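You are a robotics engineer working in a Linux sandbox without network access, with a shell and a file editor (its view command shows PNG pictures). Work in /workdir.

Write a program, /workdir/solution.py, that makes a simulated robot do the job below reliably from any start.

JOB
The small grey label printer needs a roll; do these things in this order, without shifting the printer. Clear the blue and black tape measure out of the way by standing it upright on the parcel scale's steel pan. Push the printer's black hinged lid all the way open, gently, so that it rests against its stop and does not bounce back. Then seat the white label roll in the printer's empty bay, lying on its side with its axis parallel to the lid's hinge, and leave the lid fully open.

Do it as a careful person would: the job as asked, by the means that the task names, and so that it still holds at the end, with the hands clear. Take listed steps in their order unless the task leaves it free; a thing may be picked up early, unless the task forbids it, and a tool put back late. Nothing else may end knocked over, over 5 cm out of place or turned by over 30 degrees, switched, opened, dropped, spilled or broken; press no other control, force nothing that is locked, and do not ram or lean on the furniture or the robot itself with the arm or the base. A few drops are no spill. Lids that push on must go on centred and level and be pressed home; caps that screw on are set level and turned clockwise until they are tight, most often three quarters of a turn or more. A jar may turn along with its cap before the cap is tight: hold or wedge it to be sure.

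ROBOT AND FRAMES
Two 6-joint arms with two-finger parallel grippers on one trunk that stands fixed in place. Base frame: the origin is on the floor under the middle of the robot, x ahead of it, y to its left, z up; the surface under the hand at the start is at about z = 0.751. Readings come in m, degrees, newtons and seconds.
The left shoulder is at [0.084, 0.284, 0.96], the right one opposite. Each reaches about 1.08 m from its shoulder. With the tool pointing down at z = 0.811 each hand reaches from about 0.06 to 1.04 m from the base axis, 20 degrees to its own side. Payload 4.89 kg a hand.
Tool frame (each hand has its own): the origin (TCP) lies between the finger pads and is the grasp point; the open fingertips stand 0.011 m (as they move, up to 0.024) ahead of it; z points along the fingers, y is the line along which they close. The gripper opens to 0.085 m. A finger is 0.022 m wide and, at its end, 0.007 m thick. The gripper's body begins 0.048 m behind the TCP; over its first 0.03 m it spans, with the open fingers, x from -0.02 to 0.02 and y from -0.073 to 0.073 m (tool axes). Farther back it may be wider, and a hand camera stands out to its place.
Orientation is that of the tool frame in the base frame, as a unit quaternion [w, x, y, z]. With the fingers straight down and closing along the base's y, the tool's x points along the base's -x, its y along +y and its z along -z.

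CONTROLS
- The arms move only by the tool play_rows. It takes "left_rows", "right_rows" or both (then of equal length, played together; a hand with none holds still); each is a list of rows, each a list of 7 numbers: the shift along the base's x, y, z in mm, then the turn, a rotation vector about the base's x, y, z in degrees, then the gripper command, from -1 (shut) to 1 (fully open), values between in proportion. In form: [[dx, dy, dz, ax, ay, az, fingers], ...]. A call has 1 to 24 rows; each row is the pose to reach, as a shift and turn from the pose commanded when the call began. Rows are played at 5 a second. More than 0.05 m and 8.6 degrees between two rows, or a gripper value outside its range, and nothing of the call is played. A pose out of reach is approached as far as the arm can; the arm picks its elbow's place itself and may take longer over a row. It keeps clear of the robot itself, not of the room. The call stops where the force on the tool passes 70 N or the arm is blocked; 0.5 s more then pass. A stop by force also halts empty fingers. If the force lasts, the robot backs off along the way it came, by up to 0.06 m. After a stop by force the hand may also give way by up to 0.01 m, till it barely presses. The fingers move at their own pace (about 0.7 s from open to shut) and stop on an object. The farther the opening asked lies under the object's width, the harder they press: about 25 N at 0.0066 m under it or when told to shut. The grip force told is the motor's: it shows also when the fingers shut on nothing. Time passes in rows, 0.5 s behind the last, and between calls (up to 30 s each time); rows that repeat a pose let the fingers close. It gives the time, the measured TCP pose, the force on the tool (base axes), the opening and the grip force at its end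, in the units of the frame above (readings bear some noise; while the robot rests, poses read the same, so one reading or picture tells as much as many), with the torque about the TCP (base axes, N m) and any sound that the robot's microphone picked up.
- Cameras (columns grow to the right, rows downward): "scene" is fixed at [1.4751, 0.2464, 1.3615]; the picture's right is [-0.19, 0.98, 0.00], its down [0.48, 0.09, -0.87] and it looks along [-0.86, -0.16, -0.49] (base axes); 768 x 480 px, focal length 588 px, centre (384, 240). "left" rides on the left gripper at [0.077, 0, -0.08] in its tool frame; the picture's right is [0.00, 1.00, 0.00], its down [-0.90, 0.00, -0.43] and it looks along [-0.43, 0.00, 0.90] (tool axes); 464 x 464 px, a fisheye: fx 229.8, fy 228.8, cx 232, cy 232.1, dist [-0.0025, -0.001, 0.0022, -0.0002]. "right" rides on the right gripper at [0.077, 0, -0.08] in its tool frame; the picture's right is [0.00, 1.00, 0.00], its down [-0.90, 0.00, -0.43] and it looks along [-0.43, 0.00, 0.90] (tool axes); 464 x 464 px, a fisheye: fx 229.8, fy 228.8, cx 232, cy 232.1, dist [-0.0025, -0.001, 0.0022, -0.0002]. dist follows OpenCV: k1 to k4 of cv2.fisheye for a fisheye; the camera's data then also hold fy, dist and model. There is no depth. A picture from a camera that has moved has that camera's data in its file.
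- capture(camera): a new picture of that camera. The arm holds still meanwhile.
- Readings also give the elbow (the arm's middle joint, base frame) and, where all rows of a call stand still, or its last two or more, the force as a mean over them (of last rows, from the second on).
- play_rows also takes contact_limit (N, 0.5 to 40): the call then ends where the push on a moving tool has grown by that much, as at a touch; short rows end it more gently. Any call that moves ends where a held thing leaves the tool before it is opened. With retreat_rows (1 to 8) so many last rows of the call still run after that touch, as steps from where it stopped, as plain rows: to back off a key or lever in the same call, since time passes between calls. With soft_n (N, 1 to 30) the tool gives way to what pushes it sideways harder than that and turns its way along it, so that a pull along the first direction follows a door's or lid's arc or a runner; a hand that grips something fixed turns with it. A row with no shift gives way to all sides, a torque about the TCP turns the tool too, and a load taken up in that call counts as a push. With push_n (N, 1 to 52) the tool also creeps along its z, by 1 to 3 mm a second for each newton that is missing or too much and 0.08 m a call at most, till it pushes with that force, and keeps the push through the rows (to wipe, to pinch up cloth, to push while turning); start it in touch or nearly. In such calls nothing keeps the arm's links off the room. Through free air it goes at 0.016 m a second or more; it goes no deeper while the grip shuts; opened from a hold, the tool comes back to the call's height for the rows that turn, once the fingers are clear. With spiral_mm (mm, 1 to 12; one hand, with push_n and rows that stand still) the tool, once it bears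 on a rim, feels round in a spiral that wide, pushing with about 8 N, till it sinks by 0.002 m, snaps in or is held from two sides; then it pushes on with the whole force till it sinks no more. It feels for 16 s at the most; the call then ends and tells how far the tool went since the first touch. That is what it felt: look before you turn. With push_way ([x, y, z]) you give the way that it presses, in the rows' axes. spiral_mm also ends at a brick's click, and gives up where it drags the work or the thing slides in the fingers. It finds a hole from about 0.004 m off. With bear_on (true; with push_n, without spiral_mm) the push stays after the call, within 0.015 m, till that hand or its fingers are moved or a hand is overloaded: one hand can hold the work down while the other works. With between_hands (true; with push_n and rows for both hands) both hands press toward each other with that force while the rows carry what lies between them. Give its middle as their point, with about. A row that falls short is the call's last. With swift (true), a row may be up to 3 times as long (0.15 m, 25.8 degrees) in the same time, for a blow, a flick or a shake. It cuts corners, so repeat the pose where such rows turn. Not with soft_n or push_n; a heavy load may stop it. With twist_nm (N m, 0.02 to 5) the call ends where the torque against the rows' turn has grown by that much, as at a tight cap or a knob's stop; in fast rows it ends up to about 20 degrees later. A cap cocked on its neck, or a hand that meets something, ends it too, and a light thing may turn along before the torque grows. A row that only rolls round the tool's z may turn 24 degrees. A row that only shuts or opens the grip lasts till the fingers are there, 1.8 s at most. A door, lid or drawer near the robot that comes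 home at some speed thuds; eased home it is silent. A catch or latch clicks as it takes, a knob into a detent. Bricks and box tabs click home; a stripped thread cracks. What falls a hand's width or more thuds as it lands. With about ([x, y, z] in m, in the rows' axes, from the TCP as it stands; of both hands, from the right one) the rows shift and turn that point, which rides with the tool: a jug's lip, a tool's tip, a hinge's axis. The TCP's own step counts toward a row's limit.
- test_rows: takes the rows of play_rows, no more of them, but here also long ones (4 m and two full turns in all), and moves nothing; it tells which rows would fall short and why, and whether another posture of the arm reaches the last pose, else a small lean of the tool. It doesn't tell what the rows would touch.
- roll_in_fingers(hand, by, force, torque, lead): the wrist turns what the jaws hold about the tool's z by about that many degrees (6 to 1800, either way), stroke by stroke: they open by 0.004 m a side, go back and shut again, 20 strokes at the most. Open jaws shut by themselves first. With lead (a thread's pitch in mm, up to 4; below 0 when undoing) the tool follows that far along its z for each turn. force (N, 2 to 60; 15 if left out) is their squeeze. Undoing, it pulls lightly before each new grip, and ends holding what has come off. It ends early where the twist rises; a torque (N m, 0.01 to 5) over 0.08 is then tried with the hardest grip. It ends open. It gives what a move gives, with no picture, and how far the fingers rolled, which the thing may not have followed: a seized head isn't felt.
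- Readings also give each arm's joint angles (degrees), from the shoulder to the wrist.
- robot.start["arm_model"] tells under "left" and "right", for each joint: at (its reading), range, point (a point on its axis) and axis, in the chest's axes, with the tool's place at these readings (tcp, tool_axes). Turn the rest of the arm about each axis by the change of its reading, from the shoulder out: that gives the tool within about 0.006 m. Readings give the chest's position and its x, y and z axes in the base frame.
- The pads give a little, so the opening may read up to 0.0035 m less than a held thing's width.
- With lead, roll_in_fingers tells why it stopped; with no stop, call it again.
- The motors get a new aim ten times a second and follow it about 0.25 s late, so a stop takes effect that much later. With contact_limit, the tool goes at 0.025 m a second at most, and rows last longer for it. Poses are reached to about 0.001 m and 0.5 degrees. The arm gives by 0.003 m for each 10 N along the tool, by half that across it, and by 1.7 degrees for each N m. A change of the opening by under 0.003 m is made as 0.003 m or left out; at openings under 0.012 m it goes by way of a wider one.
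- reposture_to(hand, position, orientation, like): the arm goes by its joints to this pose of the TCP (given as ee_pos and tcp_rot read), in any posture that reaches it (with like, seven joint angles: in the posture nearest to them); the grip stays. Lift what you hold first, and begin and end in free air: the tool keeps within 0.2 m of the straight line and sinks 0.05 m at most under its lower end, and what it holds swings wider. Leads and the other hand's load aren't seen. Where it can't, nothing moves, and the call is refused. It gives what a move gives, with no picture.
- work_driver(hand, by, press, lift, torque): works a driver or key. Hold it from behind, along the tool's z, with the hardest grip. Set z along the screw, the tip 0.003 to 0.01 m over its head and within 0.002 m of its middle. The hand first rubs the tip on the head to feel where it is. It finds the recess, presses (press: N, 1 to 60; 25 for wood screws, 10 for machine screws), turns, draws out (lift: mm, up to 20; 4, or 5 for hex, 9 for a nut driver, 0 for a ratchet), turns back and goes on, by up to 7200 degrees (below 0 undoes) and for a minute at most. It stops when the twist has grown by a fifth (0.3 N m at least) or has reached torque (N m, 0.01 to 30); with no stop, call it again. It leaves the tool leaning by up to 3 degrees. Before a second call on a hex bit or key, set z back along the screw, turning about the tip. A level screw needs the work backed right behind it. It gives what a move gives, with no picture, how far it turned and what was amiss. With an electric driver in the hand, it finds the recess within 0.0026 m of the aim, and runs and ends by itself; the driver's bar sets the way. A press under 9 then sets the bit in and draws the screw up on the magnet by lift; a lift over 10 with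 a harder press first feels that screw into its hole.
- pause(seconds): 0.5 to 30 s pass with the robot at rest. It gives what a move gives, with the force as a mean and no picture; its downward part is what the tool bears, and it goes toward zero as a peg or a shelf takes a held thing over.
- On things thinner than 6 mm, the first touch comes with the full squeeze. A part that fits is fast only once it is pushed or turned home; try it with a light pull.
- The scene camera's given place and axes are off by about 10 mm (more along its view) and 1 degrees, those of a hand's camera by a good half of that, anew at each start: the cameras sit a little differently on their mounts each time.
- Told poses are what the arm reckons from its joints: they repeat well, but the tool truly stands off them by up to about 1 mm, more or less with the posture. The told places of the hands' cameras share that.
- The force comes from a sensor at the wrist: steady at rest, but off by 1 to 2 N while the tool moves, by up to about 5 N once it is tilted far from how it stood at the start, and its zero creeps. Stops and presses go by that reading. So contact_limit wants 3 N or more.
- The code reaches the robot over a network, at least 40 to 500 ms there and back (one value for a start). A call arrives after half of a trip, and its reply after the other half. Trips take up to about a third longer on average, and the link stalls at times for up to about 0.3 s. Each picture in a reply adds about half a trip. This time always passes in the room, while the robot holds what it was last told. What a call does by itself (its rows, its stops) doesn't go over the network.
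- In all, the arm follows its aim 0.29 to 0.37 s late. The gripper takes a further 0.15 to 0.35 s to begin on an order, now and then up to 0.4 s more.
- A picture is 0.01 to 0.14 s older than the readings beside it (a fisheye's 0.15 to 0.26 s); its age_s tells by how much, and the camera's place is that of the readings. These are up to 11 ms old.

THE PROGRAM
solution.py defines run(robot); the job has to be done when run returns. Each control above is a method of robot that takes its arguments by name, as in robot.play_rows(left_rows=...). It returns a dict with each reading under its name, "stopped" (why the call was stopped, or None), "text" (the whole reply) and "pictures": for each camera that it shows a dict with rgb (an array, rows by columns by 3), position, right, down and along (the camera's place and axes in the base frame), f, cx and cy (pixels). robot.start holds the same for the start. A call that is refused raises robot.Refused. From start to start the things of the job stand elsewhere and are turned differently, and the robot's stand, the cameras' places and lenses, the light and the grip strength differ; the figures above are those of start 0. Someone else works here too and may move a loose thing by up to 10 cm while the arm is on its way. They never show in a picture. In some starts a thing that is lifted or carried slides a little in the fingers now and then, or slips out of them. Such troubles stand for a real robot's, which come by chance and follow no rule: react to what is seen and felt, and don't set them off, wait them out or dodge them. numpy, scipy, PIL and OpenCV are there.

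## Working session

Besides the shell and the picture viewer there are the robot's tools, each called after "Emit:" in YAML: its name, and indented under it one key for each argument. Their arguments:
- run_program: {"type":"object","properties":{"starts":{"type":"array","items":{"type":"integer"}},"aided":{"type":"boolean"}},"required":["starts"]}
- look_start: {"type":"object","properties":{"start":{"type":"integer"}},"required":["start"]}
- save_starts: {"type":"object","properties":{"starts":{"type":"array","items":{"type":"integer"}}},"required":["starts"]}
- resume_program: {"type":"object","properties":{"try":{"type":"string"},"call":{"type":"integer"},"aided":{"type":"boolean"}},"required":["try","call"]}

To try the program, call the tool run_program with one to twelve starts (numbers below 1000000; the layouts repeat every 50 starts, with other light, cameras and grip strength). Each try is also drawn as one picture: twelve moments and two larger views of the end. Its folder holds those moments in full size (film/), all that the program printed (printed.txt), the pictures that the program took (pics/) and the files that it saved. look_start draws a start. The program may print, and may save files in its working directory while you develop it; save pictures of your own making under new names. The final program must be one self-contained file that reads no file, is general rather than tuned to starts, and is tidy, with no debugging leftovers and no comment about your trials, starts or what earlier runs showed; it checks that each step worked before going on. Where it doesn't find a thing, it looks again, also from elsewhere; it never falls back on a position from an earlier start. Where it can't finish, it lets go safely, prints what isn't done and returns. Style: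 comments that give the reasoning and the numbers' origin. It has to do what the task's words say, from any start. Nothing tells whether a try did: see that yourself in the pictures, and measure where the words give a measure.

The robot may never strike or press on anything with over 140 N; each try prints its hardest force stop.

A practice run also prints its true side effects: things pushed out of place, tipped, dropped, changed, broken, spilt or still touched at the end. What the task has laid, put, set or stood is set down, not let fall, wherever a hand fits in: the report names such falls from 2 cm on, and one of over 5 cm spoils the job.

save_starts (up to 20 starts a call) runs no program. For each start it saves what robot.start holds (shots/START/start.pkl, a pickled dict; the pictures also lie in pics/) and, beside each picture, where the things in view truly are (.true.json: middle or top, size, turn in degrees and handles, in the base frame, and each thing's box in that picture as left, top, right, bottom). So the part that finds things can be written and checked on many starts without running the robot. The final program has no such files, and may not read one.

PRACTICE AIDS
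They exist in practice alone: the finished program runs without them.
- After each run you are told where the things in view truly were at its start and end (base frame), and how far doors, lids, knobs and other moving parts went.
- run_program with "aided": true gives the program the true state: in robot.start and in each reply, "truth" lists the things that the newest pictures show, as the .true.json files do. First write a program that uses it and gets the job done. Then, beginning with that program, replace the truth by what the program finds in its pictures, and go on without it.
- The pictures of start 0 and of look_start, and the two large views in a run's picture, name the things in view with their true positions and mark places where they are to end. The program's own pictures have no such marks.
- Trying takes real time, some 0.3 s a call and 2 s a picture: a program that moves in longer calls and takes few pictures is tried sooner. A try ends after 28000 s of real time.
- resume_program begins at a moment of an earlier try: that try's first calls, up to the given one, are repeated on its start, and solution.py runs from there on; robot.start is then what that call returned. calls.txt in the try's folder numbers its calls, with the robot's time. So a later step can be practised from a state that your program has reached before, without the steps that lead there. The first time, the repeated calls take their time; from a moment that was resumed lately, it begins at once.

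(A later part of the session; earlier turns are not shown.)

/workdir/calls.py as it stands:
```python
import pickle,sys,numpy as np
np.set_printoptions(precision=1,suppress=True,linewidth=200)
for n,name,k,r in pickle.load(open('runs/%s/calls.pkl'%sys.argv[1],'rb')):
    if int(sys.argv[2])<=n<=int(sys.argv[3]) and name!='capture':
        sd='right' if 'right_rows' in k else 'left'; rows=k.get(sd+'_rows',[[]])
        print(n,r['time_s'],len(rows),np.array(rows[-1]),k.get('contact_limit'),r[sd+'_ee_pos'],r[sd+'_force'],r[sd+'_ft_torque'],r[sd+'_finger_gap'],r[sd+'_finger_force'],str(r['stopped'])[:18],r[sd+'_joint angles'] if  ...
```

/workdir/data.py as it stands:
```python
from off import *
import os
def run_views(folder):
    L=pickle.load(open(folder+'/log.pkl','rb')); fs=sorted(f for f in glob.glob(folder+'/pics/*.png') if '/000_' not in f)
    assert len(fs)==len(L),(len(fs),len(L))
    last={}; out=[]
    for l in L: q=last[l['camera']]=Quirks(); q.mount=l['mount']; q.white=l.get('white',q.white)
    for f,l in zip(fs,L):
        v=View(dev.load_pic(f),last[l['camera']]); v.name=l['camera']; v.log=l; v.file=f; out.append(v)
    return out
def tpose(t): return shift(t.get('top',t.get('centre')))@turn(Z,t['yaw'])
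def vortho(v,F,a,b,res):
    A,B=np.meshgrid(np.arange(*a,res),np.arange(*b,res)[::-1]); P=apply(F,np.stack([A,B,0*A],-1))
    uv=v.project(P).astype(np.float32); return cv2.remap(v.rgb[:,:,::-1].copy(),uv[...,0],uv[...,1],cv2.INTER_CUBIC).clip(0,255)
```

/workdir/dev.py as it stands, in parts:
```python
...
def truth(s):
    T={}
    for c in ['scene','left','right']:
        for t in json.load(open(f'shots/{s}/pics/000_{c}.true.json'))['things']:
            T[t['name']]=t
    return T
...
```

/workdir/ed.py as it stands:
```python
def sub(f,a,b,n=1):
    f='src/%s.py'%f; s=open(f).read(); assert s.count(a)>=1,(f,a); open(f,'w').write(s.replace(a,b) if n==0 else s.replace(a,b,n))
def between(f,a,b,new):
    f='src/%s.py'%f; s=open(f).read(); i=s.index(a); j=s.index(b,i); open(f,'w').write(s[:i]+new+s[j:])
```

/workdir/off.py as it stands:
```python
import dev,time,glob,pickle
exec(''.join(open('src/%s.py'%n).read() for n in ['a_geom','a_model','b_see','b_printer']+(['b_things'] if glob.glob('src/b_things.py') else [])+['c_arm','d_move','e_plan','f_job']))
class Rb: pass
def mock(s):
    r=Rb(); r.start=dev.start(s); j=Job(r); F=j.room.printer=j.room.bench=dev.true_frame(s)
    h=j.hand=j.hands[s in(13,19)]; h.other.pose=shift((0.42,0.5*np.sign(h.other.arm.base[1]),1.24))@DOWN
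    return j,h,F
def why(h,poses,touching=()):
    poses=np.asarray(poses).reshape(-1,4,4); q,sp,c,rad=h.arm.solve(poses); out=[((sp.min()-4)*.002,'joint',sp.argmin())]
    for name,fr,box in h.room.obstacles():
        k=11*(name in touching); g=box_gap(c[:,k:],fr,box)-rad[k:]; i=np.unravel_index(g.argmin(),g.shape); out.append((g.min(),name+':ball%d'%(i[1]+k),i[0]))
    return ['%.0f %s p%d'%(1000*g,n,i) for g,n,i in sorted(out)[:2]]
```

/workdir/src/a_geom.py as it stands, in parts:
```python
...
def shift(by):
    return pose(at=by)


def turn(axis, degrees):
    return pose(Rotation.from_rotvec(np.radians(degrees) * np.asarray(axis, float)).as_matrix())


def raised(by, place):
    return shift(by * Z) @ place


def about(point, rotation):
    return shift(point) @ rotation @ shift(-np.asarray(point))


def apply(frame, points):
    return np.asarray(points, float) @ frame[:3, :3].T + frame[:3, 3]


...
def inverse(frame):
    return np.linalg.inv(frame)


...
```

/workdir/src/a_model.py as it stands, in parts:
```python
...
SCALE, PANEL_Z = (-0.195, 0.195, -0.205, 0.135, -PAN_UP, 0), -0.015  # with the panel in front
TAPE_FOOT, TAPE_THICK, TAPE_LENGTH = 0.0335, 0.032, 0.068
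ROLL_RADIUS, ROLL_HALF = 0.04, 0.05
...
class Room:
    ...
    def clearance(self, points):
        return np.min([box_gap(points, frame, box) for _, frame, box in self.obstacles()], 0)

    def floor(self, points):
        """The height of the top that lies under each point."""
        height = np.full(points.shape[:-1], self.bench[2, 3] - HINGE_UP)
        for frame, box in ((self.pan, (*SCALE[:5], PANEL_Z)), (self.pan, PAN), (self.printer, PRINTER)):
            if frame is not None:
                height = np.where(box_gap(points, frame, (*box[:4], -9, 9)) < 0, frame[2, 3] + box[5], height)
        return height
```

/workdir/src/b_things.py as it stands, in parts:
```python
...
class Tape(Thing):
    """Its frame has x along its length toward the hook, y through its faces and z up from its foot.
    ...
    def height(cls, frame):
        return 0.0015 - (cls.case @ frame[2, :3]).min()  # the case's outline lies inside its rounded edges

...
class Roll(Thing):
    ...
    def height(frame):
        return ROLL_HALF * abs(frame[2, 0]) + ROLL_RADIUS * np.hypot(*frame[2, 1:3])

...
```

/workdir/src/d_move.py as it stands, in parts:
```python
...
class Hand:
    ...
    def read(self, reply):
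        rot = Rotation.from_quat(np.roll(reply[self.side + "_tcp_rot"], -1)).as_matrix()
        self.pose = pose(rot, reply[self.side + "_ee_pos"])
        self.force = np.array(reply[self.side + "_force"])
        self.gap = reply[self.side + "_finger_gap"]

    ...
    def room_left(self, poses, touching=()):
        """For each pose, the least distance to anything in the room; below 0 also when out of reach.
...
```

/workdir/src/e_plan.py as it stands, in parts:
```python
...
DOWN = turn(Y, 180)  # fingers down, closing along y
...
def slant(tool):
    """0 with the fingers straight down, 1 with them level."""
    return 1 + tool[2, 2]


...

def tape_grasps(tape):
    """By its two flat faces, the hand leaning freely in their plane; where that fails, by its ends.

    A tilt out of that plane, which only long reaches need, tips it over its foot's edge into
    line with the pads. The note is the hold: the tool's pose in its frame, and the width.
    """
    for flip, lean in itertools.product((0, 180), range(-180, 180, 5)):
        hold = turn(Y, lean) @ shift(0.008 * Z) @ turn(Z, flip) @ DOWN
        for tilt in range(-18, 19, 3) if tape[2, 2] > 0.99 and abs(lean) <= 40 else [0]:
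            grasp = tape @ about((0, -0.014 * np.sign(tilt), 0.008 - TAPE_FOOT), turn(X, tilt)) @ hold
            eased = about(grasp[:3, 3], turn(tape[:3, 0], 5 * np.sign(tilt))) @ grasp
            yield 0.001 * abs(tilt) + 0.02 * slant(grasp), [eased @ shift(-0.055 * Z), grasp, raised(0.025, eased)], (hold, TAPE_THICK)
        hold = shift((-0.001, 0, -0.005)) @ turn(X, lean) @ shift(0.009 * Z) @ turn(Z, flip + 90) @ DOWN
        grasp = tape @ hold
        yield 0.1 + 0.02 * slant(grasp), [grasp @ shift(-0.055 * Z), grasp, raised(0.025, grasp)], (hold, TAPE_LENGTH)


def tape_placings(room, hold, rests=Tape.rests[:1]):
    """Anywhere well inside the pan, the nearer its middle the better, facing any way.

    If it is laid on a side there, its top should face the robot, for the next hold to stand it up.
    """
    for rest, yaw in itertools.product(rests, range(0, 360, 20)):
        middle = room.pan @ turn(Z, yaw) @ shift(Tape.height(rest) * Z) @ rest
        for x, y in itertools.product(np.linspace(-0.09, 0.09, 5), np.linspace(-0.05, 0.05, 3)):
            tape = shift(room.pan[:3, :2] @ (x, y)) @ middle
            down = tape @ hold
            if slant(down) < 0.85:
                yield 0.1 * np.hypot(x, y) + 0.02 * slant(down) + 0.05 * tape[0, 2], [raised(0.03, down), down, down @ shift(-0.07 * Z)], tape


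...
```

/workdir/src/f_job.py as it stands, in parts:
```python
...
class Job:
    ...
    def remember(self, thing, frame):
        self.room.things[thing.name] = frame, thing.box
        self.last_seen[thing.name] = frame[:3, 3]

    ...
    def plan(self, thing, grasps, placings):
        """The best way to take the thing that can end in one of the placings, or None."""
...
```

Emit:
run_program:
  starts: [7,10,4,57,60,77]
  aided: true

```text
start 7: the program ran to its end; ended at 424 s after 128 calls; force stops 0; side effects: none; picture: runs/031_start7/film.png
truly, at the start (base frame, m): tape measure middle [0.844, 0.2, 0.906], turned -88.0 degrees; scale platter top [0.724, -0.129, 0.81], turned 179.0 degrees; printer lid middle [0.842, 0.2, 0.867], turned to -0.0 degrees (shut 0.0, open 100.0); label roll middle [0.367, -0.183, 0.789], turned -86.0 degrees; bench lamp switch middle [0.46, 0.422, 1.142], turned to 8.0 degrees (shut -8.0, open 8.0); print button middle [0.727, 0.241, 0.876], slid to -0.0 (shut 0.0, open 0.003); printer switch middle [0.731, 0.151, 0.876], turned to -8.0 degrees (shut -8.0, open 8.0); cleaning rag middle [0.34, 0.3, 0.75], its own corners [[0.198, 0.341, 0.75], [0.2, 0.338, 0.751], [0.455, 0.383, 0.751], [0.455, 0.385, 0.75]], 52% lying open; scale switch middle [0.6, 0.037, 0.797], turned to 8.0 degrees (shut -8.0, open 8.0); daylight lamp box middle [0.521, -0.354, 0.862], turned -88.0 degrees; label printer middle [0.76, 0.197, 0.812], turned -88.0 degrees; tare button middle [0.665, 0.036, 0.797], slid to -0.0 (shut 0.0, open 0.003); label printer plug middle [0.774, 0.435, 0.822], turned 2.0 degrees
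truly, at the end (base frame, m): tape measure middle [0.722, -0.132, 0.843], turned -122.0 degrees; scale platter top [0.724, -0.129, 0.81], turned 179.0 degrees; printer lid middle [0.916, 0.206, 0.928], turned to 100.0 degrees (shut 0.0, open 100.0); label roll middle [0.84, 0.198, 0.808], turned 93.0 degrees; long carton flap middle [0.638, -0.669, 1.051], turned to 120.0 degrees (shut 0.0, open 120.0); daylight lamp box middle [0.525, -0.489, 0.862], turned -83.0 degrees; daylight lamp box middle [0.534, -0.623, 0.862], turned -92.0 degrees; short carton flap middle [0.775, -0.399, 1.046], turned to 120.0 degrees (shut 0.0, open 120.0); daylight lamp box middle [0.521, -0.354, 0.862], turned -88.0 degrees
truly, parts that move: printer lid turns from 0 (shut) to 100 (open) degrees: -0 at the start, -0 to 100 on the way, 100 at the end; bench lamp switch turns from -8 (shut) to 8 (open) degrees: 8 at the start, 8 to 8 on the way, 8 at the end; print button slides from 0 (shut) to 3 (open) mm: -0 at the start, -0 to -0 on the way, -0 at the end; printer switch turns from -8 (shut) to 8 (open) degrees: -8 at the start, -8 to -8 on the way, -8 at the end; scale switch turns from -8 (shut) to 8 (open) degrees: 8 at the start, 8 to 8 on the way, 8 at the end; tare button slides from 0 (shut) to 3 (open) mm: -0 at the start, -0 to -0 on the way, -0 at the end; long carton flap turns from 0 (shut) to 120 (open) degrees: 120 at the start, 120 to 120 on the way, 120 at the end; short carton flap turns from 0 (shut) to 120 (open) degrees: 120 at the start, 120 to 120 on the way, 120 at the end

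start 10: the program ran to its end; ended at 405 s after 144 calls; force stops 0; side effects: none; picture: runs/031_start10/film.png
truly, at the start (base frame, m): tape measure middle [0.95, 0.273, 0.909], turned -83.0 degrees; scale platter top [0.92, -0.116, 0.812], turned -76.0 degrees; printer lid middle [0.949, 0.273, 0.87], turned to -0.0 degrees (shut 0.0, open 100.0); label roll middle [0.47, -0.049, 0.791], turned -145.0 degrees; bench lamp switch middle [0.551, 0.466, 1.145], turned to 8.0 degrees (shut -8.0, open 8.0); daylight lamp box middle [0.669, -0.303, 0.864], turned -83.0 degrees; cleaning rag middle [0.44, 0.336, 0.753], its own corners [[0.296, 0.367, 0.752], [0.298, 0.364, 0.754], [0.549, 0.428, 0.754], [0.55, 0.43, 0.752]], 52% lying open; tare button middle [0.775, -0.215, 0.8], slid to -0.0 (shut 0.0, open 0.003); scale switch middle [0.79, -0.278, 0.8], turned to 8.0 degrees (shut -8.0, open 8.0); print button middle [0.831, 0.305, 0.879], slid to -0.0 (shut 0.0, open 0.003); short carton flap middle [0.925, -0.329, 1.049], turned to 120.0 degrees (shut 0.0, open 120.0); daylight lamp box middle [0.682, -0.437, 0.864], turned -78.0 degrees
truly, at the end (base frame, m): tape measure middle [0.857, -0.082, 0.846], turned -175.0 degrees; scale platter top [0.92, -0.116, 0.812], turned -76.0 degrees; printer lid middle [1.022, 0.282, 0.93], turned to 100.0 degrees (shut 0.0, open 100.0); label roll middle [0.945, 0.273, 0.811], turned -83.0 degrees; long carton flap middle [0.808, -0.609, 1.054], turned to 120.0 degrees (shut 0.0, open 120.0)
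truly, parts that move: printer lid turns from 0 (shut) to 100 (open) degrees: -0 at the start, -0 to 100 on the way, 100 at the end; bench lamp switch turns from -8 (shut) to 8 (open) degrees: 8 at the start, 8 to 8 on the way, 8 at the end; tare button slides from 0 (shut) to 3 (open) mm: -0 at the start, -0 to -0 on the way, -0 at the end; scale switch turns from -8 (shut) to 8 (open) degrees: 8 at the start, 8 to 8 on the way, 8 at the end; print button slides from 0 (shut) to 3 (open) mm: -0 at the start, -0 to -0 on the way, -0 at the end; short carton flap turns from 0 (shut) to 120 (open) degrees: 120 at the start, 120 to 120 on the way, 120 at the end; long carton flap turns from 0 (shut) to 120 (open) degrees: 120 at the start, 120 to 120 on the way, 120 at the end; printer switch turns from -8 (shut) to 8 (open) degrees: -8 at the start, -8 to -8 on the way, -8 at the end

start 4: the program ran to its end; ended at 423 s after 107 calls; force stops 0; side effects: tape measure tipped; printer lid was not taken as far as it goes; picture: runs/031_start4/film.png
truly, at the start (base frame, m): tape measure middle [0.944, 0.177, 0.913], turned -85.0 degrees; scale platter top [0.877, -0.225, 0.817], turned 3.0 degrees; printer lid middle [0.942, 0.177, 0.874], turned to -0.0 degrees (shut 0.0, open 100.0); label roll middle [0.51, -0.106, 0.796], turned -164.0 degrees; bench lamp switch middle [0.551, 0.383, 1.149], turned to 8.0 degrees (shut -8.0, open 8.0); cleaning rag middle [0.436, 0.256, 0.757], its own corners [[0.293, 0.291, 0.757], [0.295, 0.288, 0.758], [0.548, 0.344, 0.758], [0.548, 0.346, 0.757]], 52% lying open; daylight lamp box middle [0.644, -0.39, 0.869], turned -85.0 degrees; print button middle [0.826, 0.212, 0.883], slid to -0.0 (shut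 0.0, open 0.003)
truly, at the end (base frame, m): tape measure middle [0.992, -0.015, 0.775], turned -131.0 degrees; scale platter top [0.877, -0.225, 0.817], turned 3.0 degrees; printer lid middle [0.942, 0.177, 0.874], turned to -0.0 degrees (shut 0.0, open 100.0); label roll middle [0.51, -0.106, 0.796], turned -164.0 degrees; bench lamp switch middle [0.551, 0.383, 1.149], turned to 8.0 degrees (shut -8.0, open 8.0); daylight lamp box middle [0.653, -0.524, 0.869], turned -80.0 degrees; long carton flap middle [0.773, -0.7, 1.058], turned to 120.0 degrees (shut 0.0, open 120.0); daylight lamp box middle [0.644, -0.39, 0.869], turned -85.0 degrees
truly, parts that move: printer lid turns from 0 (shut) to 100 (open) degrees: -0 at the start, -0 to -0 on the way, -0 at the end; bench lamp switch turns from -8 (shut) to 8 (open) degrees: 8 at the start, 8 to 8 on the way, 8 at the end; print button slides from 0 (shut) to 3 (open) mm: -0 at the start, -0 to -0 on the way, -0 at the end; long carton flap turns from 0 (shut) to 120 (open) degrees: 120 at the start, -0.2 to 120 on the way, 120 at the end; printer switch turns from -8 (shut) to 8 (open) degrees: -8 at the start, -8 to -8 on the way, -8 at the end; long carton flap turns from 0 (shut) to 120 (open) degrees: -0.2 at the start, -0.2 to -0.2 on the way, -0.2 at the end; long carton flap turns from 0 (shut) to 120 (open) degrees: 120 at the start, 120 to 120 on the way, 120 at the end; short carton flap turns from 0 (shut) to 120 (open) degrees: 120 at the start, 120 to 120 on the way, 120 at the end
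Giving up: the arm has no room or reach to take the tape measure. Not done: stand the tape measure on the pan; open the lid; seat the roll.

start 57: the program ran to its end; ended at 348 s after 118 calls; force stops 0; side effects: none; picture: runs/031_start57/film.png
truly, at the start (base frame, m): tape measure middle [0.844, 0.201, 0.916], turned -88.0 degrees; scale platter top [0.724, -0.129, 0.819], turned 179.0 degrees; printer lid middle [0.842, 0.201, 0.877], turned to -0.0 degrees (shut 0.0, open 100.0); label roll middle [0.367, -0.183, 0.798], turned -86.0 degrees; bench lamp switch middle [0.46, 0.422, 1.152], turned to 8.0 degrees (shut -8.0, open 8.0); print button middle [0.727, 0.241, 0.886], slid to -0.0 (shut 0.0, open 0.003); printer switch middle [0.731, 0.151, 0.886], turned to -8.0 degrees (shut -8.0, open 8.0); scale switch middle [0.6, 0.037, 0.807], turned to 8.0 degrees (shut -8.0, open 8.0); cleaning rag middle [0.339, 0.3, 0.76], its own corners [[0.198, 0.341, 0.759], [0.2, 0.338, 0.761], [0.455, 0.384, 0.761], [0.455, 0.385, 0.759]], 52% lying open; label printer middle [0.76, 0.197, 0.822], turned -88.0 degrees; tare button middle [0.665, 0.036, 0.807], slid to -0.0 (shut 0.0, open 0.003); label printer plug middle [0.774, 0.435, 0.831], turned 2.0 degrees
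truly, at the end (base frame, m): tape measure middle [0.721, -0.131, 0.853], turned -122.0 degrees; scale platter top [0.724, -0.129, 0.819], turned 179.0 degrees; printer lid middle [0.915, 0.204, 0.937], turned to 100.0 degrees (shut 0.0, open 100.0); label roll middle [0.838, 0.202, 0.817], turned -87.0 degrees; bench lamp switch middle [0.46, 0.422, 1.152], turned to 8.0 degrees (shut -8.0, open 8.0); long carton flap middle [0.638, -0.669, 1.06], turned to 120.0 degrees (shut 0.0, open 120.0); daylight lamp box middle [0.525, -0.489, 0.871], turned -83.0 degrees; daylight lamp box middle [0.534, -0.623, 0.871], turned -92.0 degrees; daylight lamp box middle [0.522, -0.354, 0.871], turned -88.0 degrees; short carton flap middle [0.775, -0.399, 1.056], turned to 120.0 degrees (shut 0.0, open 120.0)
truly, parts that move: printer lid turns from 0 (shut) to 100 (open) degrees: -0 at the start, -0 to 100 on the way, 100 at the end; bench lamp switch turns from -8 (shut) to 8 (open) degrees: 8 at the start, 8 to 8 on the way, 8 at the end; print button slides from 0 (shut) to 3 (open) mm: -0 at the start, -0 to -0 on the way, -0 at the end; printer switch turns from -8 (shut) to 8 (open) degrees: -8 at the start, -8 to -8 on the way, -8 at the end; scale switch turns from -8 (shut) to 8 (open) degrees: 8 at the start, 8 to 8 on the way, 8 at the end; tare button slides from 0 (shut) to 3 (open) mm: -0 at the start, -0 to -0 on the way, -0 at the end; long carton flap turns from 0 (shut) to 120 (open) degrees: 120 at the start, 120 to 120 on the way, 120 at the end; short carton flap turns from 0 (shut) to 120 (open) degrees: 120 at the start, 120 to 120 on the way, 120 at the end

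start 60: the program ran to its end; ended at 340 s after 117 calls; force stops 0; side effects: none; picture: runs/031_start60/film.png
truly, at the start (base frame, m): tape measure middle [0.95, 0.273, 0.903], turned -83.0 degrees; scale platter top [0.92, -0.116, 0.806], turned -76.0 degrees; printer lid middle [0.949, 0.273, 0.864], turned to -0.0 degrees (shut 0.0, open 100.0); label roll middle [0.47, -0.049, 0.785], turned -145.0 degrees; bench lamp switch middle [0.551, 0.466, 1.139], turned to 8.0 degrees (shut -8.0, open 8.0); daylight lamp box middle [0.669, -0.303, 0.858], turned -83.0 degrees; cleaning rag middle [0.44, 0.336, 0.747], its own corners [[0.296, 0.367, 0.746], [0.298, 0.364, 0.748], [0.549, 0.428, 0.748], [0.55, 0.43, 0.746]], 52% lying open; tare button middle [0.775, -0.215, 0.794], slid to -0.0 (shut 0.0, open 0.003); print button middle [0.831, 0.305, 0.873], slid to -0.0 (shut 0.0, open 0.003); short carton flap middle [0.925, -0.329, 1.043], turned to 120.0 degrees (shut 0.0, open 120.0); scale switch middle [0.79, -0.278, 0.794], turned to 8.0 degrees (shut -8.0, open 8.0); daylight lamp box middle [0.682, -0.437, 0.858], turned -78.0 degrees
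truly, at the end (base frame, m): tape measure middle [0.861, -0.082, 0.84], turned -177.0 degrees; scale platter top [0.92, -0.116, 0.806], turned -76.0 degrees; printer lid middle [1.022, 0.283, 0.924], turned to 100.0 degrees (shut 0.0, open 100.0); label roll middle [0.946, 0.274, 0.804], turned -83.0 degrees; bench lamp switch middle [0.551, 0.466, 1.139], turned to 8.0 degrees (shut -8.0, open 8.0); long carton flap middle [0.808, -0.609, 1.048], turned to 120.0 degrees (shut 0.0, open 120.0)
truly, parts that move: printer lid turns from 0 (shut) to 100 (open) degrees: -0 at the start, -0 to 100 on the way, 100 at the end; bench lamp switch turns from -8 (shut) to 8 (open) degrees: 8 at the start, 8 to 8 on the way, 8 at the end; tare button slides from 0 (shut) to 3 (open) mm: -0 at the start, -0 to -0 on the way, -0 at the end; print button slides from 0 (shut) to 3 (open) mm: -0 at the start, -0 to -0 on the way, -0 at the end; short carton flap turns from 0 (shut) to 120 (open) degrees: 120 at the start, 120 to 120 on the way, 120 at the end; scale switch turns from -8 (shut) to 8 (open) degrees: 8 at the start, 8 to 8 on the way, 8 at the end; long carton flap turns from 0 (shut) to 120 (open) degrees: 120 at the start, 120 to 120 on the way, 120 at the end; printer switch turns from -8 (shut) to 8 (open) degrees: -8 at the start, -8 to -8 on the way, -8 at the end

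start 77: the program ran to its end; ended at 428 s after 144 calls; force stops 0; side effects: none; picture: runs/031_start77/film.png
truly, at the start (base frame, m): tape measure middle [0.851, 0.139, 0.915], turned -91.0 degrees; scale platter top [0.702, -0.11, 0.819], turned 2.0 degrees; printer lid middle [0.849, 0.139, 0.876], turned to -0.0 degrees (shut 0.0, open 100.0); label roll middle [0.476, 0.118, 0.798], turned -127.0 degrees; bench lamp switch middle [0.482, 0.385, 1.151], turned to 8.0 degrees (shut -8.0, open 8.0); daylight lamp box middle [0.493, -0.393, 0.871], turned -91.0 degrees; short carton flap middle [0.743, -0.454, 1.055], turned to 120.0 degrees (shut 0.0, open 120.0); parcel scale middle [0.703, -0.14, 0.79], turned 2.0 degrees; print button middle [0.737, 0.187, 0.885], slid to -0.0 (shut 0.0, open 0.003); printer switch middle [0.735, 0.097, 0.885], turned to -8.0 degrees (shut -8.0, open 8.0); tare button middle [0.77, -0.272, 0.806], slid to -0.0 (shut 0.0, open 0.003); cleaning rag middle [0.354, 0.272, 0.759], its own corners [[0.216, 0.322, 0.758], [0.217, 0.318, 0.76], [0.475, 0.347, 0.76], [0.476, 0.349, 0.759]], 52% lying open
truly, at the end (base frame, m): tape measure middle [0.702, -0.11, 0.852], turned -119.0 degrees; scale platter top [0.702, -0.11, 0.819], turned 2.0 degrees; printer lid middle [0.922, 0.136, 0.936], turned to 100.0 degrees (shut 0.0, open 100.0); label roll middle [0.845, 0.143, 0.817], turned -92.0 degrees; long carton flap middle [0.588, -0.715, 1.06], turned to 120.0 degrees (shut 0.0, open 120.0); short carton flap middle [0.743, -0.454, 1.055], turned to 120.0 degrees (shut 0.0, open 120.0); daylight lamp box middle [0.488, -0.528, 0.871], turned -86.0 degrees; daylight lamp box middle [0.493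, -0.393, 0.871], turned -91.0 degrees; daylight lamp box middle [0.488, -0.663, 0.871], turned -95.0 degrees; daylight lamp box middle [0.684, -0.526, 0.882], turned -1.0 degrees
truly, parts that move: printer lid turns from 0 (shut) to 100 (open) degrees: -0 at the start, -0 to 100 on the way, 100 at the end; bench lamp switch turns from -8 (shut) to 8 (open) degrees: 8 at the start, 8 to 8 on the way, 8 at the end; short carton flap turns from 0 (shut) to 120 (open) degrees: 120 at the start, 120 to 120 on the way, 120 at the end; print button slides from 0 (shut) to 3 (open) mm: -0 at the start, -0 to -0 on the way, -0 at the end; printer switch turns from -8 (shut) to 8 (open) degrees: -8 at the start, -8 to -8 on the way, -8 at the end; tare button slides from 0 (shut) to 3 (open) mm: -0 at the start, -0 to -0 on the way, -0 at the end; long carton flap turns from 0 (shut) to 120 (open) degrees: 120 at the start, 120 to 120 on the way, 120 at the end; scale switch turns from -8 (shut) to 8 (open) degrees: 8 at the start, 8 to 8 on the way, 8 at the end
```

```bash
cd /workdir && python3 brief.py 031
```

```text
4 #33DROP #41found err[-1, 4, -4, 3] #44near err[53, -26, -4, 4] #51found err[0, 3, -4, 0] #67found err[-1, 3, -4, 5] #74found err[-1, 3, -4, 3] #96found err[-1, 3, -4, 2] END 423s  -0 0 [0 0 0 ] [0 0 0 ] 
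      #35 the load has slipped out of the fingers
      #44 the tape measure has moved
      #51 the arm has no room or reach to take the tape measure
      #59 the arm has no room or reach to take the tape measure
      #67 the arm has no room or reach to take the tape measure
      #74 the arm has no room or reach to take the tape measure
      #82 the arm has no room or reach to take the tape measure
      #89 the arm has no room or reach to take the tape measure
7 down6 tilt18 ajar2.6/0.7N p2.6 p3.2 p3.0 in3.0 stop101.0 #90near err[87, -48, -1, -60] #105SAG seat1 bay[0.88 1.58] END 424s  100 0 [1 2 0 ] [1 0 0 ] 
      #90 the roll has moved
10 #27near err[-3, 1, -1, 2] down5 tilt18 ajar-0.0/6.5N ajar2.6/3.8N p2.1 p3.2 p2.8 p2.9 in2.9 stop101.0 #108DROP seat0 bay[0.58 1.68] END 405s  100 0 [1 1 0 ] [1 0 0 ] 
      #110 the load has slipped out of the fingers
57 down0 tilt21 ajar2.6/3.0N p2.4 p3.1 p2.9 in2.9 stop101.0 seat2 bay[1.19 1.69] END 347s  100 0 [0 0 0 ] [0 0 0 ] 
60 down0 tilt18 ajar2.6/-2.5N p2.5 p2.5 p2.8 in2.8 stop101.0 seat0 bay[1.24 1.34] END 340s  100 0 [1 1 0 ] [1 0 0 ] 
77 down0 tilt24 ajar2.6/2.1N p1.0 p1.7 p1.5 tilt24 ajar-0.0/5.7N ajar2.6/1.5N p1.3 p1.8 p1.6 in1.6 stop99.0 seat2 bay[1.25 1.75] END 428s  100 0 [ 0 -2 0 ] [0 0 0 ] 
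      #64 the
```

```bash
cd /workdir && sed -n 7,24p runs/031_start4/notes.txt | cut -c1-200; python3 calls.py 031_start4 31 35 | cut -c1-230; python3 calls.py 031_start7 102 109 | cut -c1-230; cat > t50.py <<'E'
from data import *
V=run_views('runs/031_start4'); ims=[v.rgb[:400,:,::-1] for v in V if 35<v.log['n']<=51][:8]
while len(ims)<8: ims.append(ims[0]*0)
cv2.imwrite('m.png',np.vstack([np.hstack(ims[:4]),np.hstack(ims[4:])]))
E
python3 t50.py
```

```text
#18 0s pan scal at [-0.165 -0.399 -0.057] up [0. 0. 1.] merit [] err [-4.6 -3.7 -1.6] 1.0 tilt None 0.6967
#20 0s glimpse tape at [-0.06   0.     0.039] up [0. 0. 1.] merit [1.69] err [-0.7  0.  -1.6] 3.5 tilt 1
#25 0s found tape at [-0.06   0.     0.039] up [0. 0. 1.] merit [1.69 1.39 2.  ] err [-0.7 -0.  -1.6] 3.1 tilt 1
#28 0s near tape at [-0.06   0.     0.039] up [0. 0. 1.] merit [1.49] err [-0.5  0.1 -1.6] 1.4 tilt 1
#31 106s grip lid -0.0 [0. 0. 0.] [0. 0. 0.] F [ 0.8 -0.3  1.9] gap 0.0319 24.8142
   #33 ['stopped in row 11 (left hand): the held thing left the tool']
#35 122s TROUBLE the load has slipped out of the fingers lid -0.0 [0. 0. 0.] [0. 0. 0.] F [ 0.6 -0.3 -0.7] gap 0.0852
#37 0s glimpse tape at [-0.086 -0.214 -0.102] up [ 0. -1.  0.] merit [1.95] err [-0.6  2.2 -4.1] 0.1 tilt 90
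#41 0s found tape at [-0.084 -0.214 -0.102] up [ 0. -1.  0.] merit [1.81 1.71 1.75] err [-1.2  3.6 -4.1] 2.9 tilt 90
#44 0s near tape at [-0.084 -0.214 -0.102] up [ 0. -1.  0.] merit [-0.02] err [ 53.4 -25.8  -4.1] 4.1 tilt 90
#44 0s TROUBLE the tape measure has moved lid -0.0 [0. 0. 0.] [0. 0. 0.] F [ 0.4 -1.   1.9] gap 0.0852
#46 0s glimpse tape at [-0.026 -0.197 -0.102] up [ 0. -1.  0.] merit [2.05] err [-0.8  2.  -4.1] 0.2 tilt 90
#51 0s found tape at [-0.026 -0.198 -0.102] up [ 0. -1.  0.] merit [1.96 1.89 1.8 ] err [-0.4  3.1 -4.1] 0.2 tilt 90
#51 0s TROUBLE the arm has no room or reach to take the tape measure lid -0.0 [0. 0. 0.] [0. 0. 0.] F [ 0.1 -1.4  0.3] gap 0.0852
#53 0s glimpse tape at [-0.025 -0.198 -0.102] up [ 0. -1.  0.] merit [1.91] err [-0.8  3.8 -4.1] -1.8 tilt 90
#59 0s found tape at [-0.026 -0.197 -0.102] up [ 0. -1.  0.] merit [1.88 1.99 1.86] err [-0.4  2.9 -4.1] 2.0 tilt 90
#59 0s TROUBLE the arm has no room or reach to take the tape measure lid -0.0 [0. 0. 0.] [0. 0. 0.] F [ 0.  -1.1  1.2] gap 0.0852
#61 0s glimpse tape at [-0.024 -0.195 -0.102] up [ 0. -1.  0.] merit [1.78] err [-3.3  2.  -4.1] 177.9 tilt 90
31 106.0 4 [ 0.  0.  0.  0.  0.  0. -1.] None [0.9354, 0.1735, 0.9225] [0.8, -0.2, 1.9] [0.04, 0.08, 0.05] 0.0319 37.4 None 
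32 107.4 3 [ 0.   0.  25.   0.6 -5.  -0.  -1. ] None [0.9353, 0.1742, 0.9455] [0.6, -0.5, -4.2] [0.08, 0.02, 0.06] 0.0319 36.9 None 
33 116.5 24 [-113.8 -355.1  -60.    18.    15.2 -111.1   -1. ] 5 [0.8797, 0.0016, 0.877] [0.7, -0.2, -0.2] [-0.01, 0.09, 0.03] 0.0 29.8 stopped in row 11  
34 119.2 4 [0. 0. 0. 0. 0. 0. 1.] None [0.8797, 0.0015, 0.877] [0.9, -0.3, 0.0] [-0.01, 0.12, 0.03] 0.0852 0.1 None 
35 122.2 11 [-15.5  -7.7  46.9   0.    0.    0.    1. ] 6.0 [0.8642, -0.0061, 0.9233] [0.6, -0.3, -0.7] [0.03, 0.04, 0.04] 0.0852 0.0 None 
102 317.7 1 [ 0.4 -0.2 -0.6  0.1 -0.2 -0.   1. ] 4.5 [0.3092, -0.1022, 0.7862] [-0.5, -0.5, 2.7] [-0.02, 0.01, 0.01] 0.0847 0.3 None 
103 320.1 4 [ 0.  0.  0.  0.  0.  0. -1.] None [0.3088, -0.1024, 0.7865] [-0.7, 0.4, 4.3] [-0.1, -0.23, 0.02] 0.0792 33.2 None 
104 322.9 4 [ 0.  0. 30.  0.  0. -0. -1.] None [0.3096, -0.1025, 0.816] [-0.9, 0.7, -4.0] [-0.11, -0.12, 0.01] 0.078 33.4 None 
105 333.3 24 [522.5 304.2 135.8 -13.   -8.7 118.2  -1. ] 5 [0.4832, -0.0003, 0.8627] [-0.3, -0.1, -3.3] [0.02, -0.02, 0.03] 0.078 33.5 stopped in row 9 ( 
106 335.1 3 [ 0.  0. 25.  0.  0.  0. -1.] None [0.4839, -0.0003, 0.8867] [0.2, -0.2, -3.8] [0.03, 0.02, 0.03] 0.078 33.8 None 
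107 354.3 18 [348.4 202.3  88.7  -2.2 -10.5  74.4  -1. ] 5 [0.8321, 0.2021, 0.9757] [0.3, -1.0, -3.5] [0.09, 0.08, 0.05] 0.0751 33.0 None 
108 356.7 6 [ 11.5   0.6 -54.3  -0.4   0.2   0.3  -1. ] None [0.8436, 0.2029, 0.9212] [0.9, -0.7, -2.9] [0.03, 0.18, 0.08] 0.0751 33.0 None 
109 361.1 16 [  0.   0. -60.   0.   0.  -0.  -1.] 3.5 [0.8439, 0.2022, 0.8626] [1.0, -1.3, -1.5] [0.07, 0.27, 0.1] 0.0751 33.0 None [ WARN:0@0.648] global loadsave.cpp:1063 imwrite_ Unsupported depth image for selected encoder is fallbacked to CV_8U.
```

View /workdir/m.png

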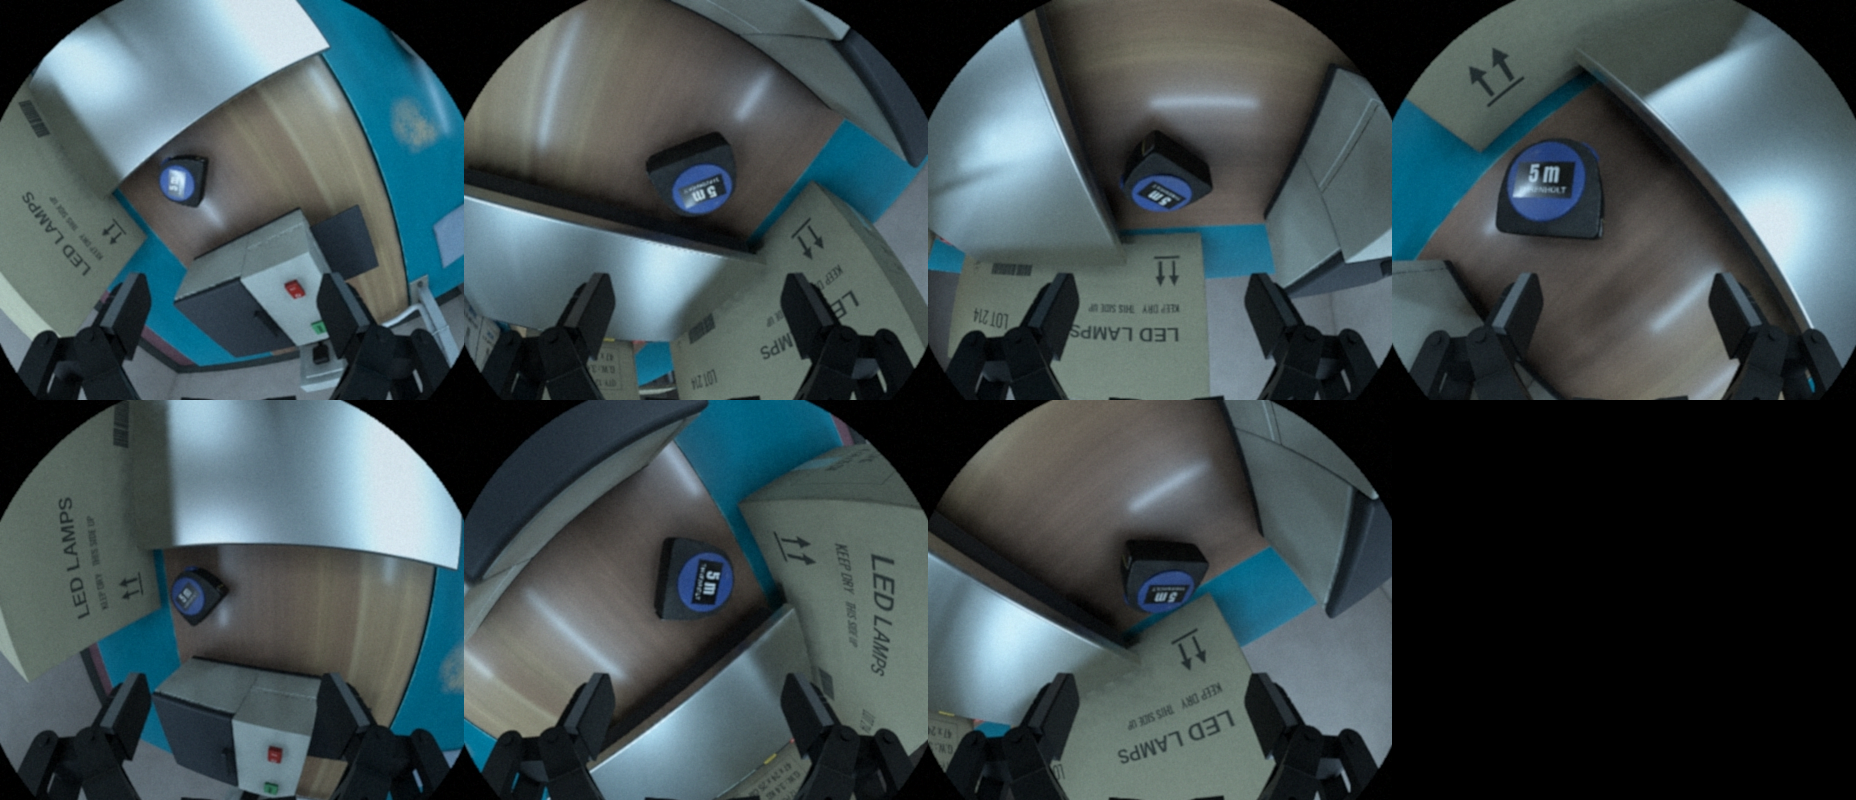

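```bash
cd /workdir && cat > t51.py <<'E'
from data import *
j,h,F=mock(4); T=dev.truth(4); room=j.room
room.pan=tpose(T['scale platter']); room.things['scale']=room.pan,SCALE
tape=shift((0.992,-0.015,0.775))@turn(Z,-131)@turn(X,-90); j.remember(j.tape,tape)
G=[g for g in tape_grasps(tape) if g[2][1]>0.05 and slant(g[1][1])<0.5]
for g in G: print(round(np.degrees(np.arccos(-g[1][1][2,2]))),g[1][1][:3,2].round(1),why(h,g[1],['tape measure'])) if g[1][1][0,2]>0 else 0
E
python3 t51.py
```

```text
0 [ 0. -0. -1.] ['-12 joint p0', '13 scale:ball5 p1']
5 [ 0.1 -0.1 -1. ] ['-12 joint p0', '13 printer:ball11 p1']
10 [ 0.1 -0.1 -1. ] ['-12 joint p0', '7 printer:ball11 p1']
15 [ 0.2 -0.2 -1. ] ['-12 joint p0', '2 printer:ball11 p1']
20 [ 0.3 -0.2 -0.9] ['-12 joint p0', '-7 printer:ball11 p0']
25 [ 0.3 -0.3 -0.9] ['-21 printer:ball11 p0', '-12 joint p1']
30 [ 0.4 -0.3 -0.9] ['-30 printer:ball11 p0', '5 printer:ball11 p0']
35 [ 0.4 -0.4 -0.8] ['-35 printer:ball11 p0', '-2 printer:ball48 p1']
40 [ 0.5 -0.4 -0.8] ['-40 printer:ball11 p0', '-20 printer:ball48 p1']
45 [ 0.5 -0.5 -0.7] ['-44 printer:ball11 p0', '-24 printer:ball48 p1']
50 [ 0.6 -0.5 -0.6] ['-46 printer:ball11 p0', '-26 printer:ball50 p1']
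55 [ 0.6 -0.5 -0.6] ['-48 printer:ball11 p0', '-30 printer:ball14 p0']
5 [ 0.1 -0.1 -1. ] ['-12 joint p0', '12 shut carton:ball11 p1']
10 [ 0.1 -0.1 -1. ] ['-12 joint p0', '13 bench:ball0 p1']
15 [ 0.2 -0.2 -1. ] ['-12 joint p0', '12 bench:ball0 p1']
20 [ 0.3 -0.2 -0.9] ['-12 joint p0', '12 bench:ball0 p1']
25 [ 0.3 -0.3 -0.9] ['-12 joint p1', '9 printer:ball12 p0']
30 [ 0.4 -0.3 -0.9] ['-4 printer:ball12 p0', '10 bench:ball0 p1']
35 [ 0.4 -0.4 -0.8] ['-17 printer:ball12 p0', '-2 printer:ball48 p1']
40 [ 0.5 -0.4 -0.8] ['-28 printer:ball12 p0', '-20 printer:ball48 p1']
45 [ 0.5 -0.5 -0.7] ['-35 printer:ball48 p1', '-24 printer:ball48 p1']
50 [ 0.6 -0.5 -0.6] ['-41 printer:ball48 p1', '-26 printer:ball50 p1']
55 [ 0.6 -0.5 -0.6] ['-44 printer:ball12 p0', '-30 printer:ball14 p0']
```

```bash
cd /workdir && python3 - <<'E'
from ed import *
between('e_plan','def tape_grasps','def tape_placings','''def tape_grasps(tape):
    """By its two flat faces, the hand leaning freely in their plane; where that fails, across its rim.

    A tilt out of that plane, which only long reaches need, tips it over its foot's edge into
    line with the pads. The note is the hold: the tool's pose in its frame, and the width.
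    """
    for flip, lean in itertools.product((0, 180), range(-180, 180, 5)):
        hold = turn(Y, lean) @ shift(0.008 * Z) @ turn(Z, flip) @ DOWN
        for tilt in range(-18, 19, 3) if tape[2, 2] > 0.99 and abs(lean) <= 40 else [0]:
            grasp = tape @ about((0, -0.014 * np.sign(tilt), 0.008 - TAPE_FOOT), turn(X, tilt)) @ hold
            eased = about(grasp[:3, 3], turn(tape[:3, 0], 5 * np.sign(tilt))) @ grasp
            yield 0.001 * abs(tilt) + 0.02 * slant(grasp), [eased @ shift(-0.055 * Z), grasp, raised(0.025, eased)], (hold, TAPE_THICK)
    spans = shift((-0.001, 0, -0.005)), turn(Y, 90)  # from end to end; from foot to top
    for span, flip, lean, back in itertools.product(spans, (90, 270), range(-180, 180, 8), (0.009, 0.016)):
        hold = span @ turn(X, lean) @ shift(back * Z) @ turn(Z, flip) @ DOWN
        for tilt in range(-16, 17, 8) if slant(tape @ hold) < 0.5 else ():
            grasp = tape @ hold @ about((back + 0.004) * Z, turn(X, tilt))
            yield 0.09 + 2 * back + 0.002 * abs(tilt), [grasp @ shift(-0.055 * Z), grasp, raised(0.025, grasp)], (hold, TAPE_ACROSS)


''')
sub('a_model','TAPE_THICK, TAPE_LENGTH = 0.0335, 0.032, 0.068','TAPE_THICK, TAPE_ACROSS = 0.0335, 0.032, 0.067')
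E
cat > t52.py <<'E'
from data import *
import sys
from multiprocessing import Pool
def drop(j,rng):
    room=j.room; F=room.printer
    while True:
        a=apply(F,(-0.06,0,0)); b=room.pan[:3,3]-0.04*F[:3,0]
        p=a+rng.uniform(0.1,0.9)*(b-a)+rng.normal(size=3)*0.035
        rest=Tape.rests[rng.choice(5,p=[.1,.35,.35,.1,.1])]
        for _ in range(6):
            f=turn(Z,rng.uniform(0,360))@rest; p[2]=room.floor(p)+Tape.height(f); f[:3,3]=p
            if p[2]>F[2,3]-0.07: break
            if room.clearance(apply(f,Tape.case)+0.004*Z).min()>0: return f
def one(s):
  out=[]
  for k in range(2):
    rng=np.random.default_rng(s*10+k); res=[]
    j,h,F=mock(s); T=dev.truth(s); room=j.room
    room.pan=tpose(T['scale platter']); room.things['scale']=room.pan,SCALE
    tape0=drop(j,rng)
    for h in (h,h.other):
        j.hand=h; h.pose=h.aim=shift((0.5,0.2*np.sign(h.arm.base[1]),1.15))@DOWN; h.other.pose=shift((0.3,0.5*np.sign(h.other.arm.base[1]),1.24))@DOWN
        tape=tape0; r=''
        for n in range(3):
            j.remember(j.tape,tape); G=list(tape_grasps(tape))
            p=j.plan(j.tape,G,tape_placings)
            if p: r+='U'; break
            p=j.plan(j.tape,G,tape_stopovers)
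            if not p: r+='-'; break
            r+='s'; tape=p[3]
        res.append(r)
        if r[-1]=='U': break
    out.append('%s %s %s'%('/'.join(res),(apply(inverse(F),tape0[:3,3])[:2]*100).round(),'flat' if abs(tape0[2,1])>.9 else 'rim'))
  return s,out
if __name__=='__main__':
  with Pool(2) as p:
    for l in p.imap(one,eval(sys.argv[1])): print(*l,flush=True)
E
time timeout 570 python3 t52.py "[4,5,7,10,14,18,24,27,31,34,0,13]"
```

```text
4 ['sU [ -8. -23.] flat', 'U [-10. -15.] rim']
5 ['-/- [-14. -18.] flat', 'ssU [-11. -14.] flat']
7 ['-/- [-12. -10.] rim', 'sU [ -3. -10.] rim']
10 ['-/- [-14. -15.] flat', 'sU [-15. -15.] flat']
14 ['-/- [-12. -12.] rim', 'sU [ -1. -11.] rim']
18 ['-/U [ -4. -11.] rim', '-/- [-10. -11.] rim']
24 ['-/- [-10. -12.] rim', 'U [-13. -13.] flat']
27 ['-/- [-25. -10.] rim', '-/- [-22. -10.] rim']
31 ['sU [-12. -11.] rim', 'sU [-13. -11.] rim']
34 ['-/- [  0. -11.] flat', '-/- [ -4. -11.] rim']
0 ['U [ -6. -11.] rim', 'sU [-14. -11.] rim']
13 ['-/- [ -6. -11.] rim', '-/- [-13. -11.] rim']
real	0m13.344s
user	0m25.178s
sys	0m0.943s
```

```bash
cd /workdir && python3 - <<'E'
s=open('t52.py').read()
s=s.replace("if not p: r+='-'; break","""if not p:
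                R=h.room_left(np.array([g[1] for g in G]),[Tape.name]).reshape(-1,3).min(1); g=G[R.argmax()]
                r+='-%s w%d'%(why(h,g[1],[Tape.name]),g[2][1]*1000); break""")
open('t52.py','w').write(s)
E
python3 t52.py "[5,7,10,14,18,24,27,34,13]" | cut -c1-330
```

```text
5 ["-['-3 printer:ball12 p1', '-1 scale:ball7 p1'] w67/-['-3 scale:ball7 p1', '10 printer:ball12 p1'] w67 [-14. -18.] flat", 'ssU [-11. -14.] flat']
7 ["-['-2 scale:ball7 p1', '2 printer:ball5 p1'] w67/-['-2 scale:ball7 p1', '2 printer:ball5 p1'] w67 [-12. -10.] rim", 'sU [ -3. -10.] rim']
10 ["-['-0 scale:ball8 p1', '9 printer:ball12 p1'] w67/-['-3 scale:ball8 p1', '-2 bench:ball1 p1'] w67 [-14. -15.] flat", 'sU [-15. -15.] flat']
14 ["-['-0 printer:ball5 p1', '1 scale:ball3 p1'] w67/-['-3 scale:ball4 p1', '4 printer:ball8 p1'] w67 [-12. -12.] rim", 'sU [ -1. -11.] rim']
18 ["-['-2 scale:ball5 p1', '1 printer:ball11 p1'] w67/U [ -4. -11.] rim", "-['-2 scale:ball4 p1', '-1 printer:ball12 p1'] w67/-['-2 scale:ball4 p1', '1 printer:ball12 p1'] w67 [-10. -11.] rim"]
24 ["-['-4 printer:ball2 p1', '3 scale:ball8 p1'] w32/-['-4 printer:ball2 p1', '3 scale:ball8 p1'] w32 [-10. -12.] rim", 'U [-13. -13.] flat']
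27 ["-['-1 printer:ball4 p1', '7 lamp post:ball47 p1'] w67/-['-1 printer:ball4 p1', '8 scale:ball3 p1'] w67 [-25. -10.] rim", "-['-3 scale:ball7 p1', '3 printer:ball8 p1'] w67/-['-3 scale:ball7 p1', '3 printer:ball8 p1'] w67 [-22. -10.] rim"]
34 ["-['-14 printer:ball11 p1', '-12 joint p0'] w67/-['-14 printer:ball11 p1', '-12 joint p0'] w67 [  0. -11.] flat", "-['-11 scale:ball8 p1', '-10 printer:ball12 p1'] w67/-['-5 scale:ball4 p1', '-2 printer:ball11 p1'] w67 [ -4. -11.] rim"]
13 ["-['-3 scale:ball7 p1', '-3 printer:ball11 p1'] w67/-['-2 scale:ball5 p1', '1 printer:ball11 p1'] w67 [ -6. -11.] rim", "-['-1 printer:ball5 p1', '0 scale:ball7 p1'] w67/-['-1 scale:ball7 p1', '1 printer:ball12 p1'] w67 [-13. -11.] rim"]
```

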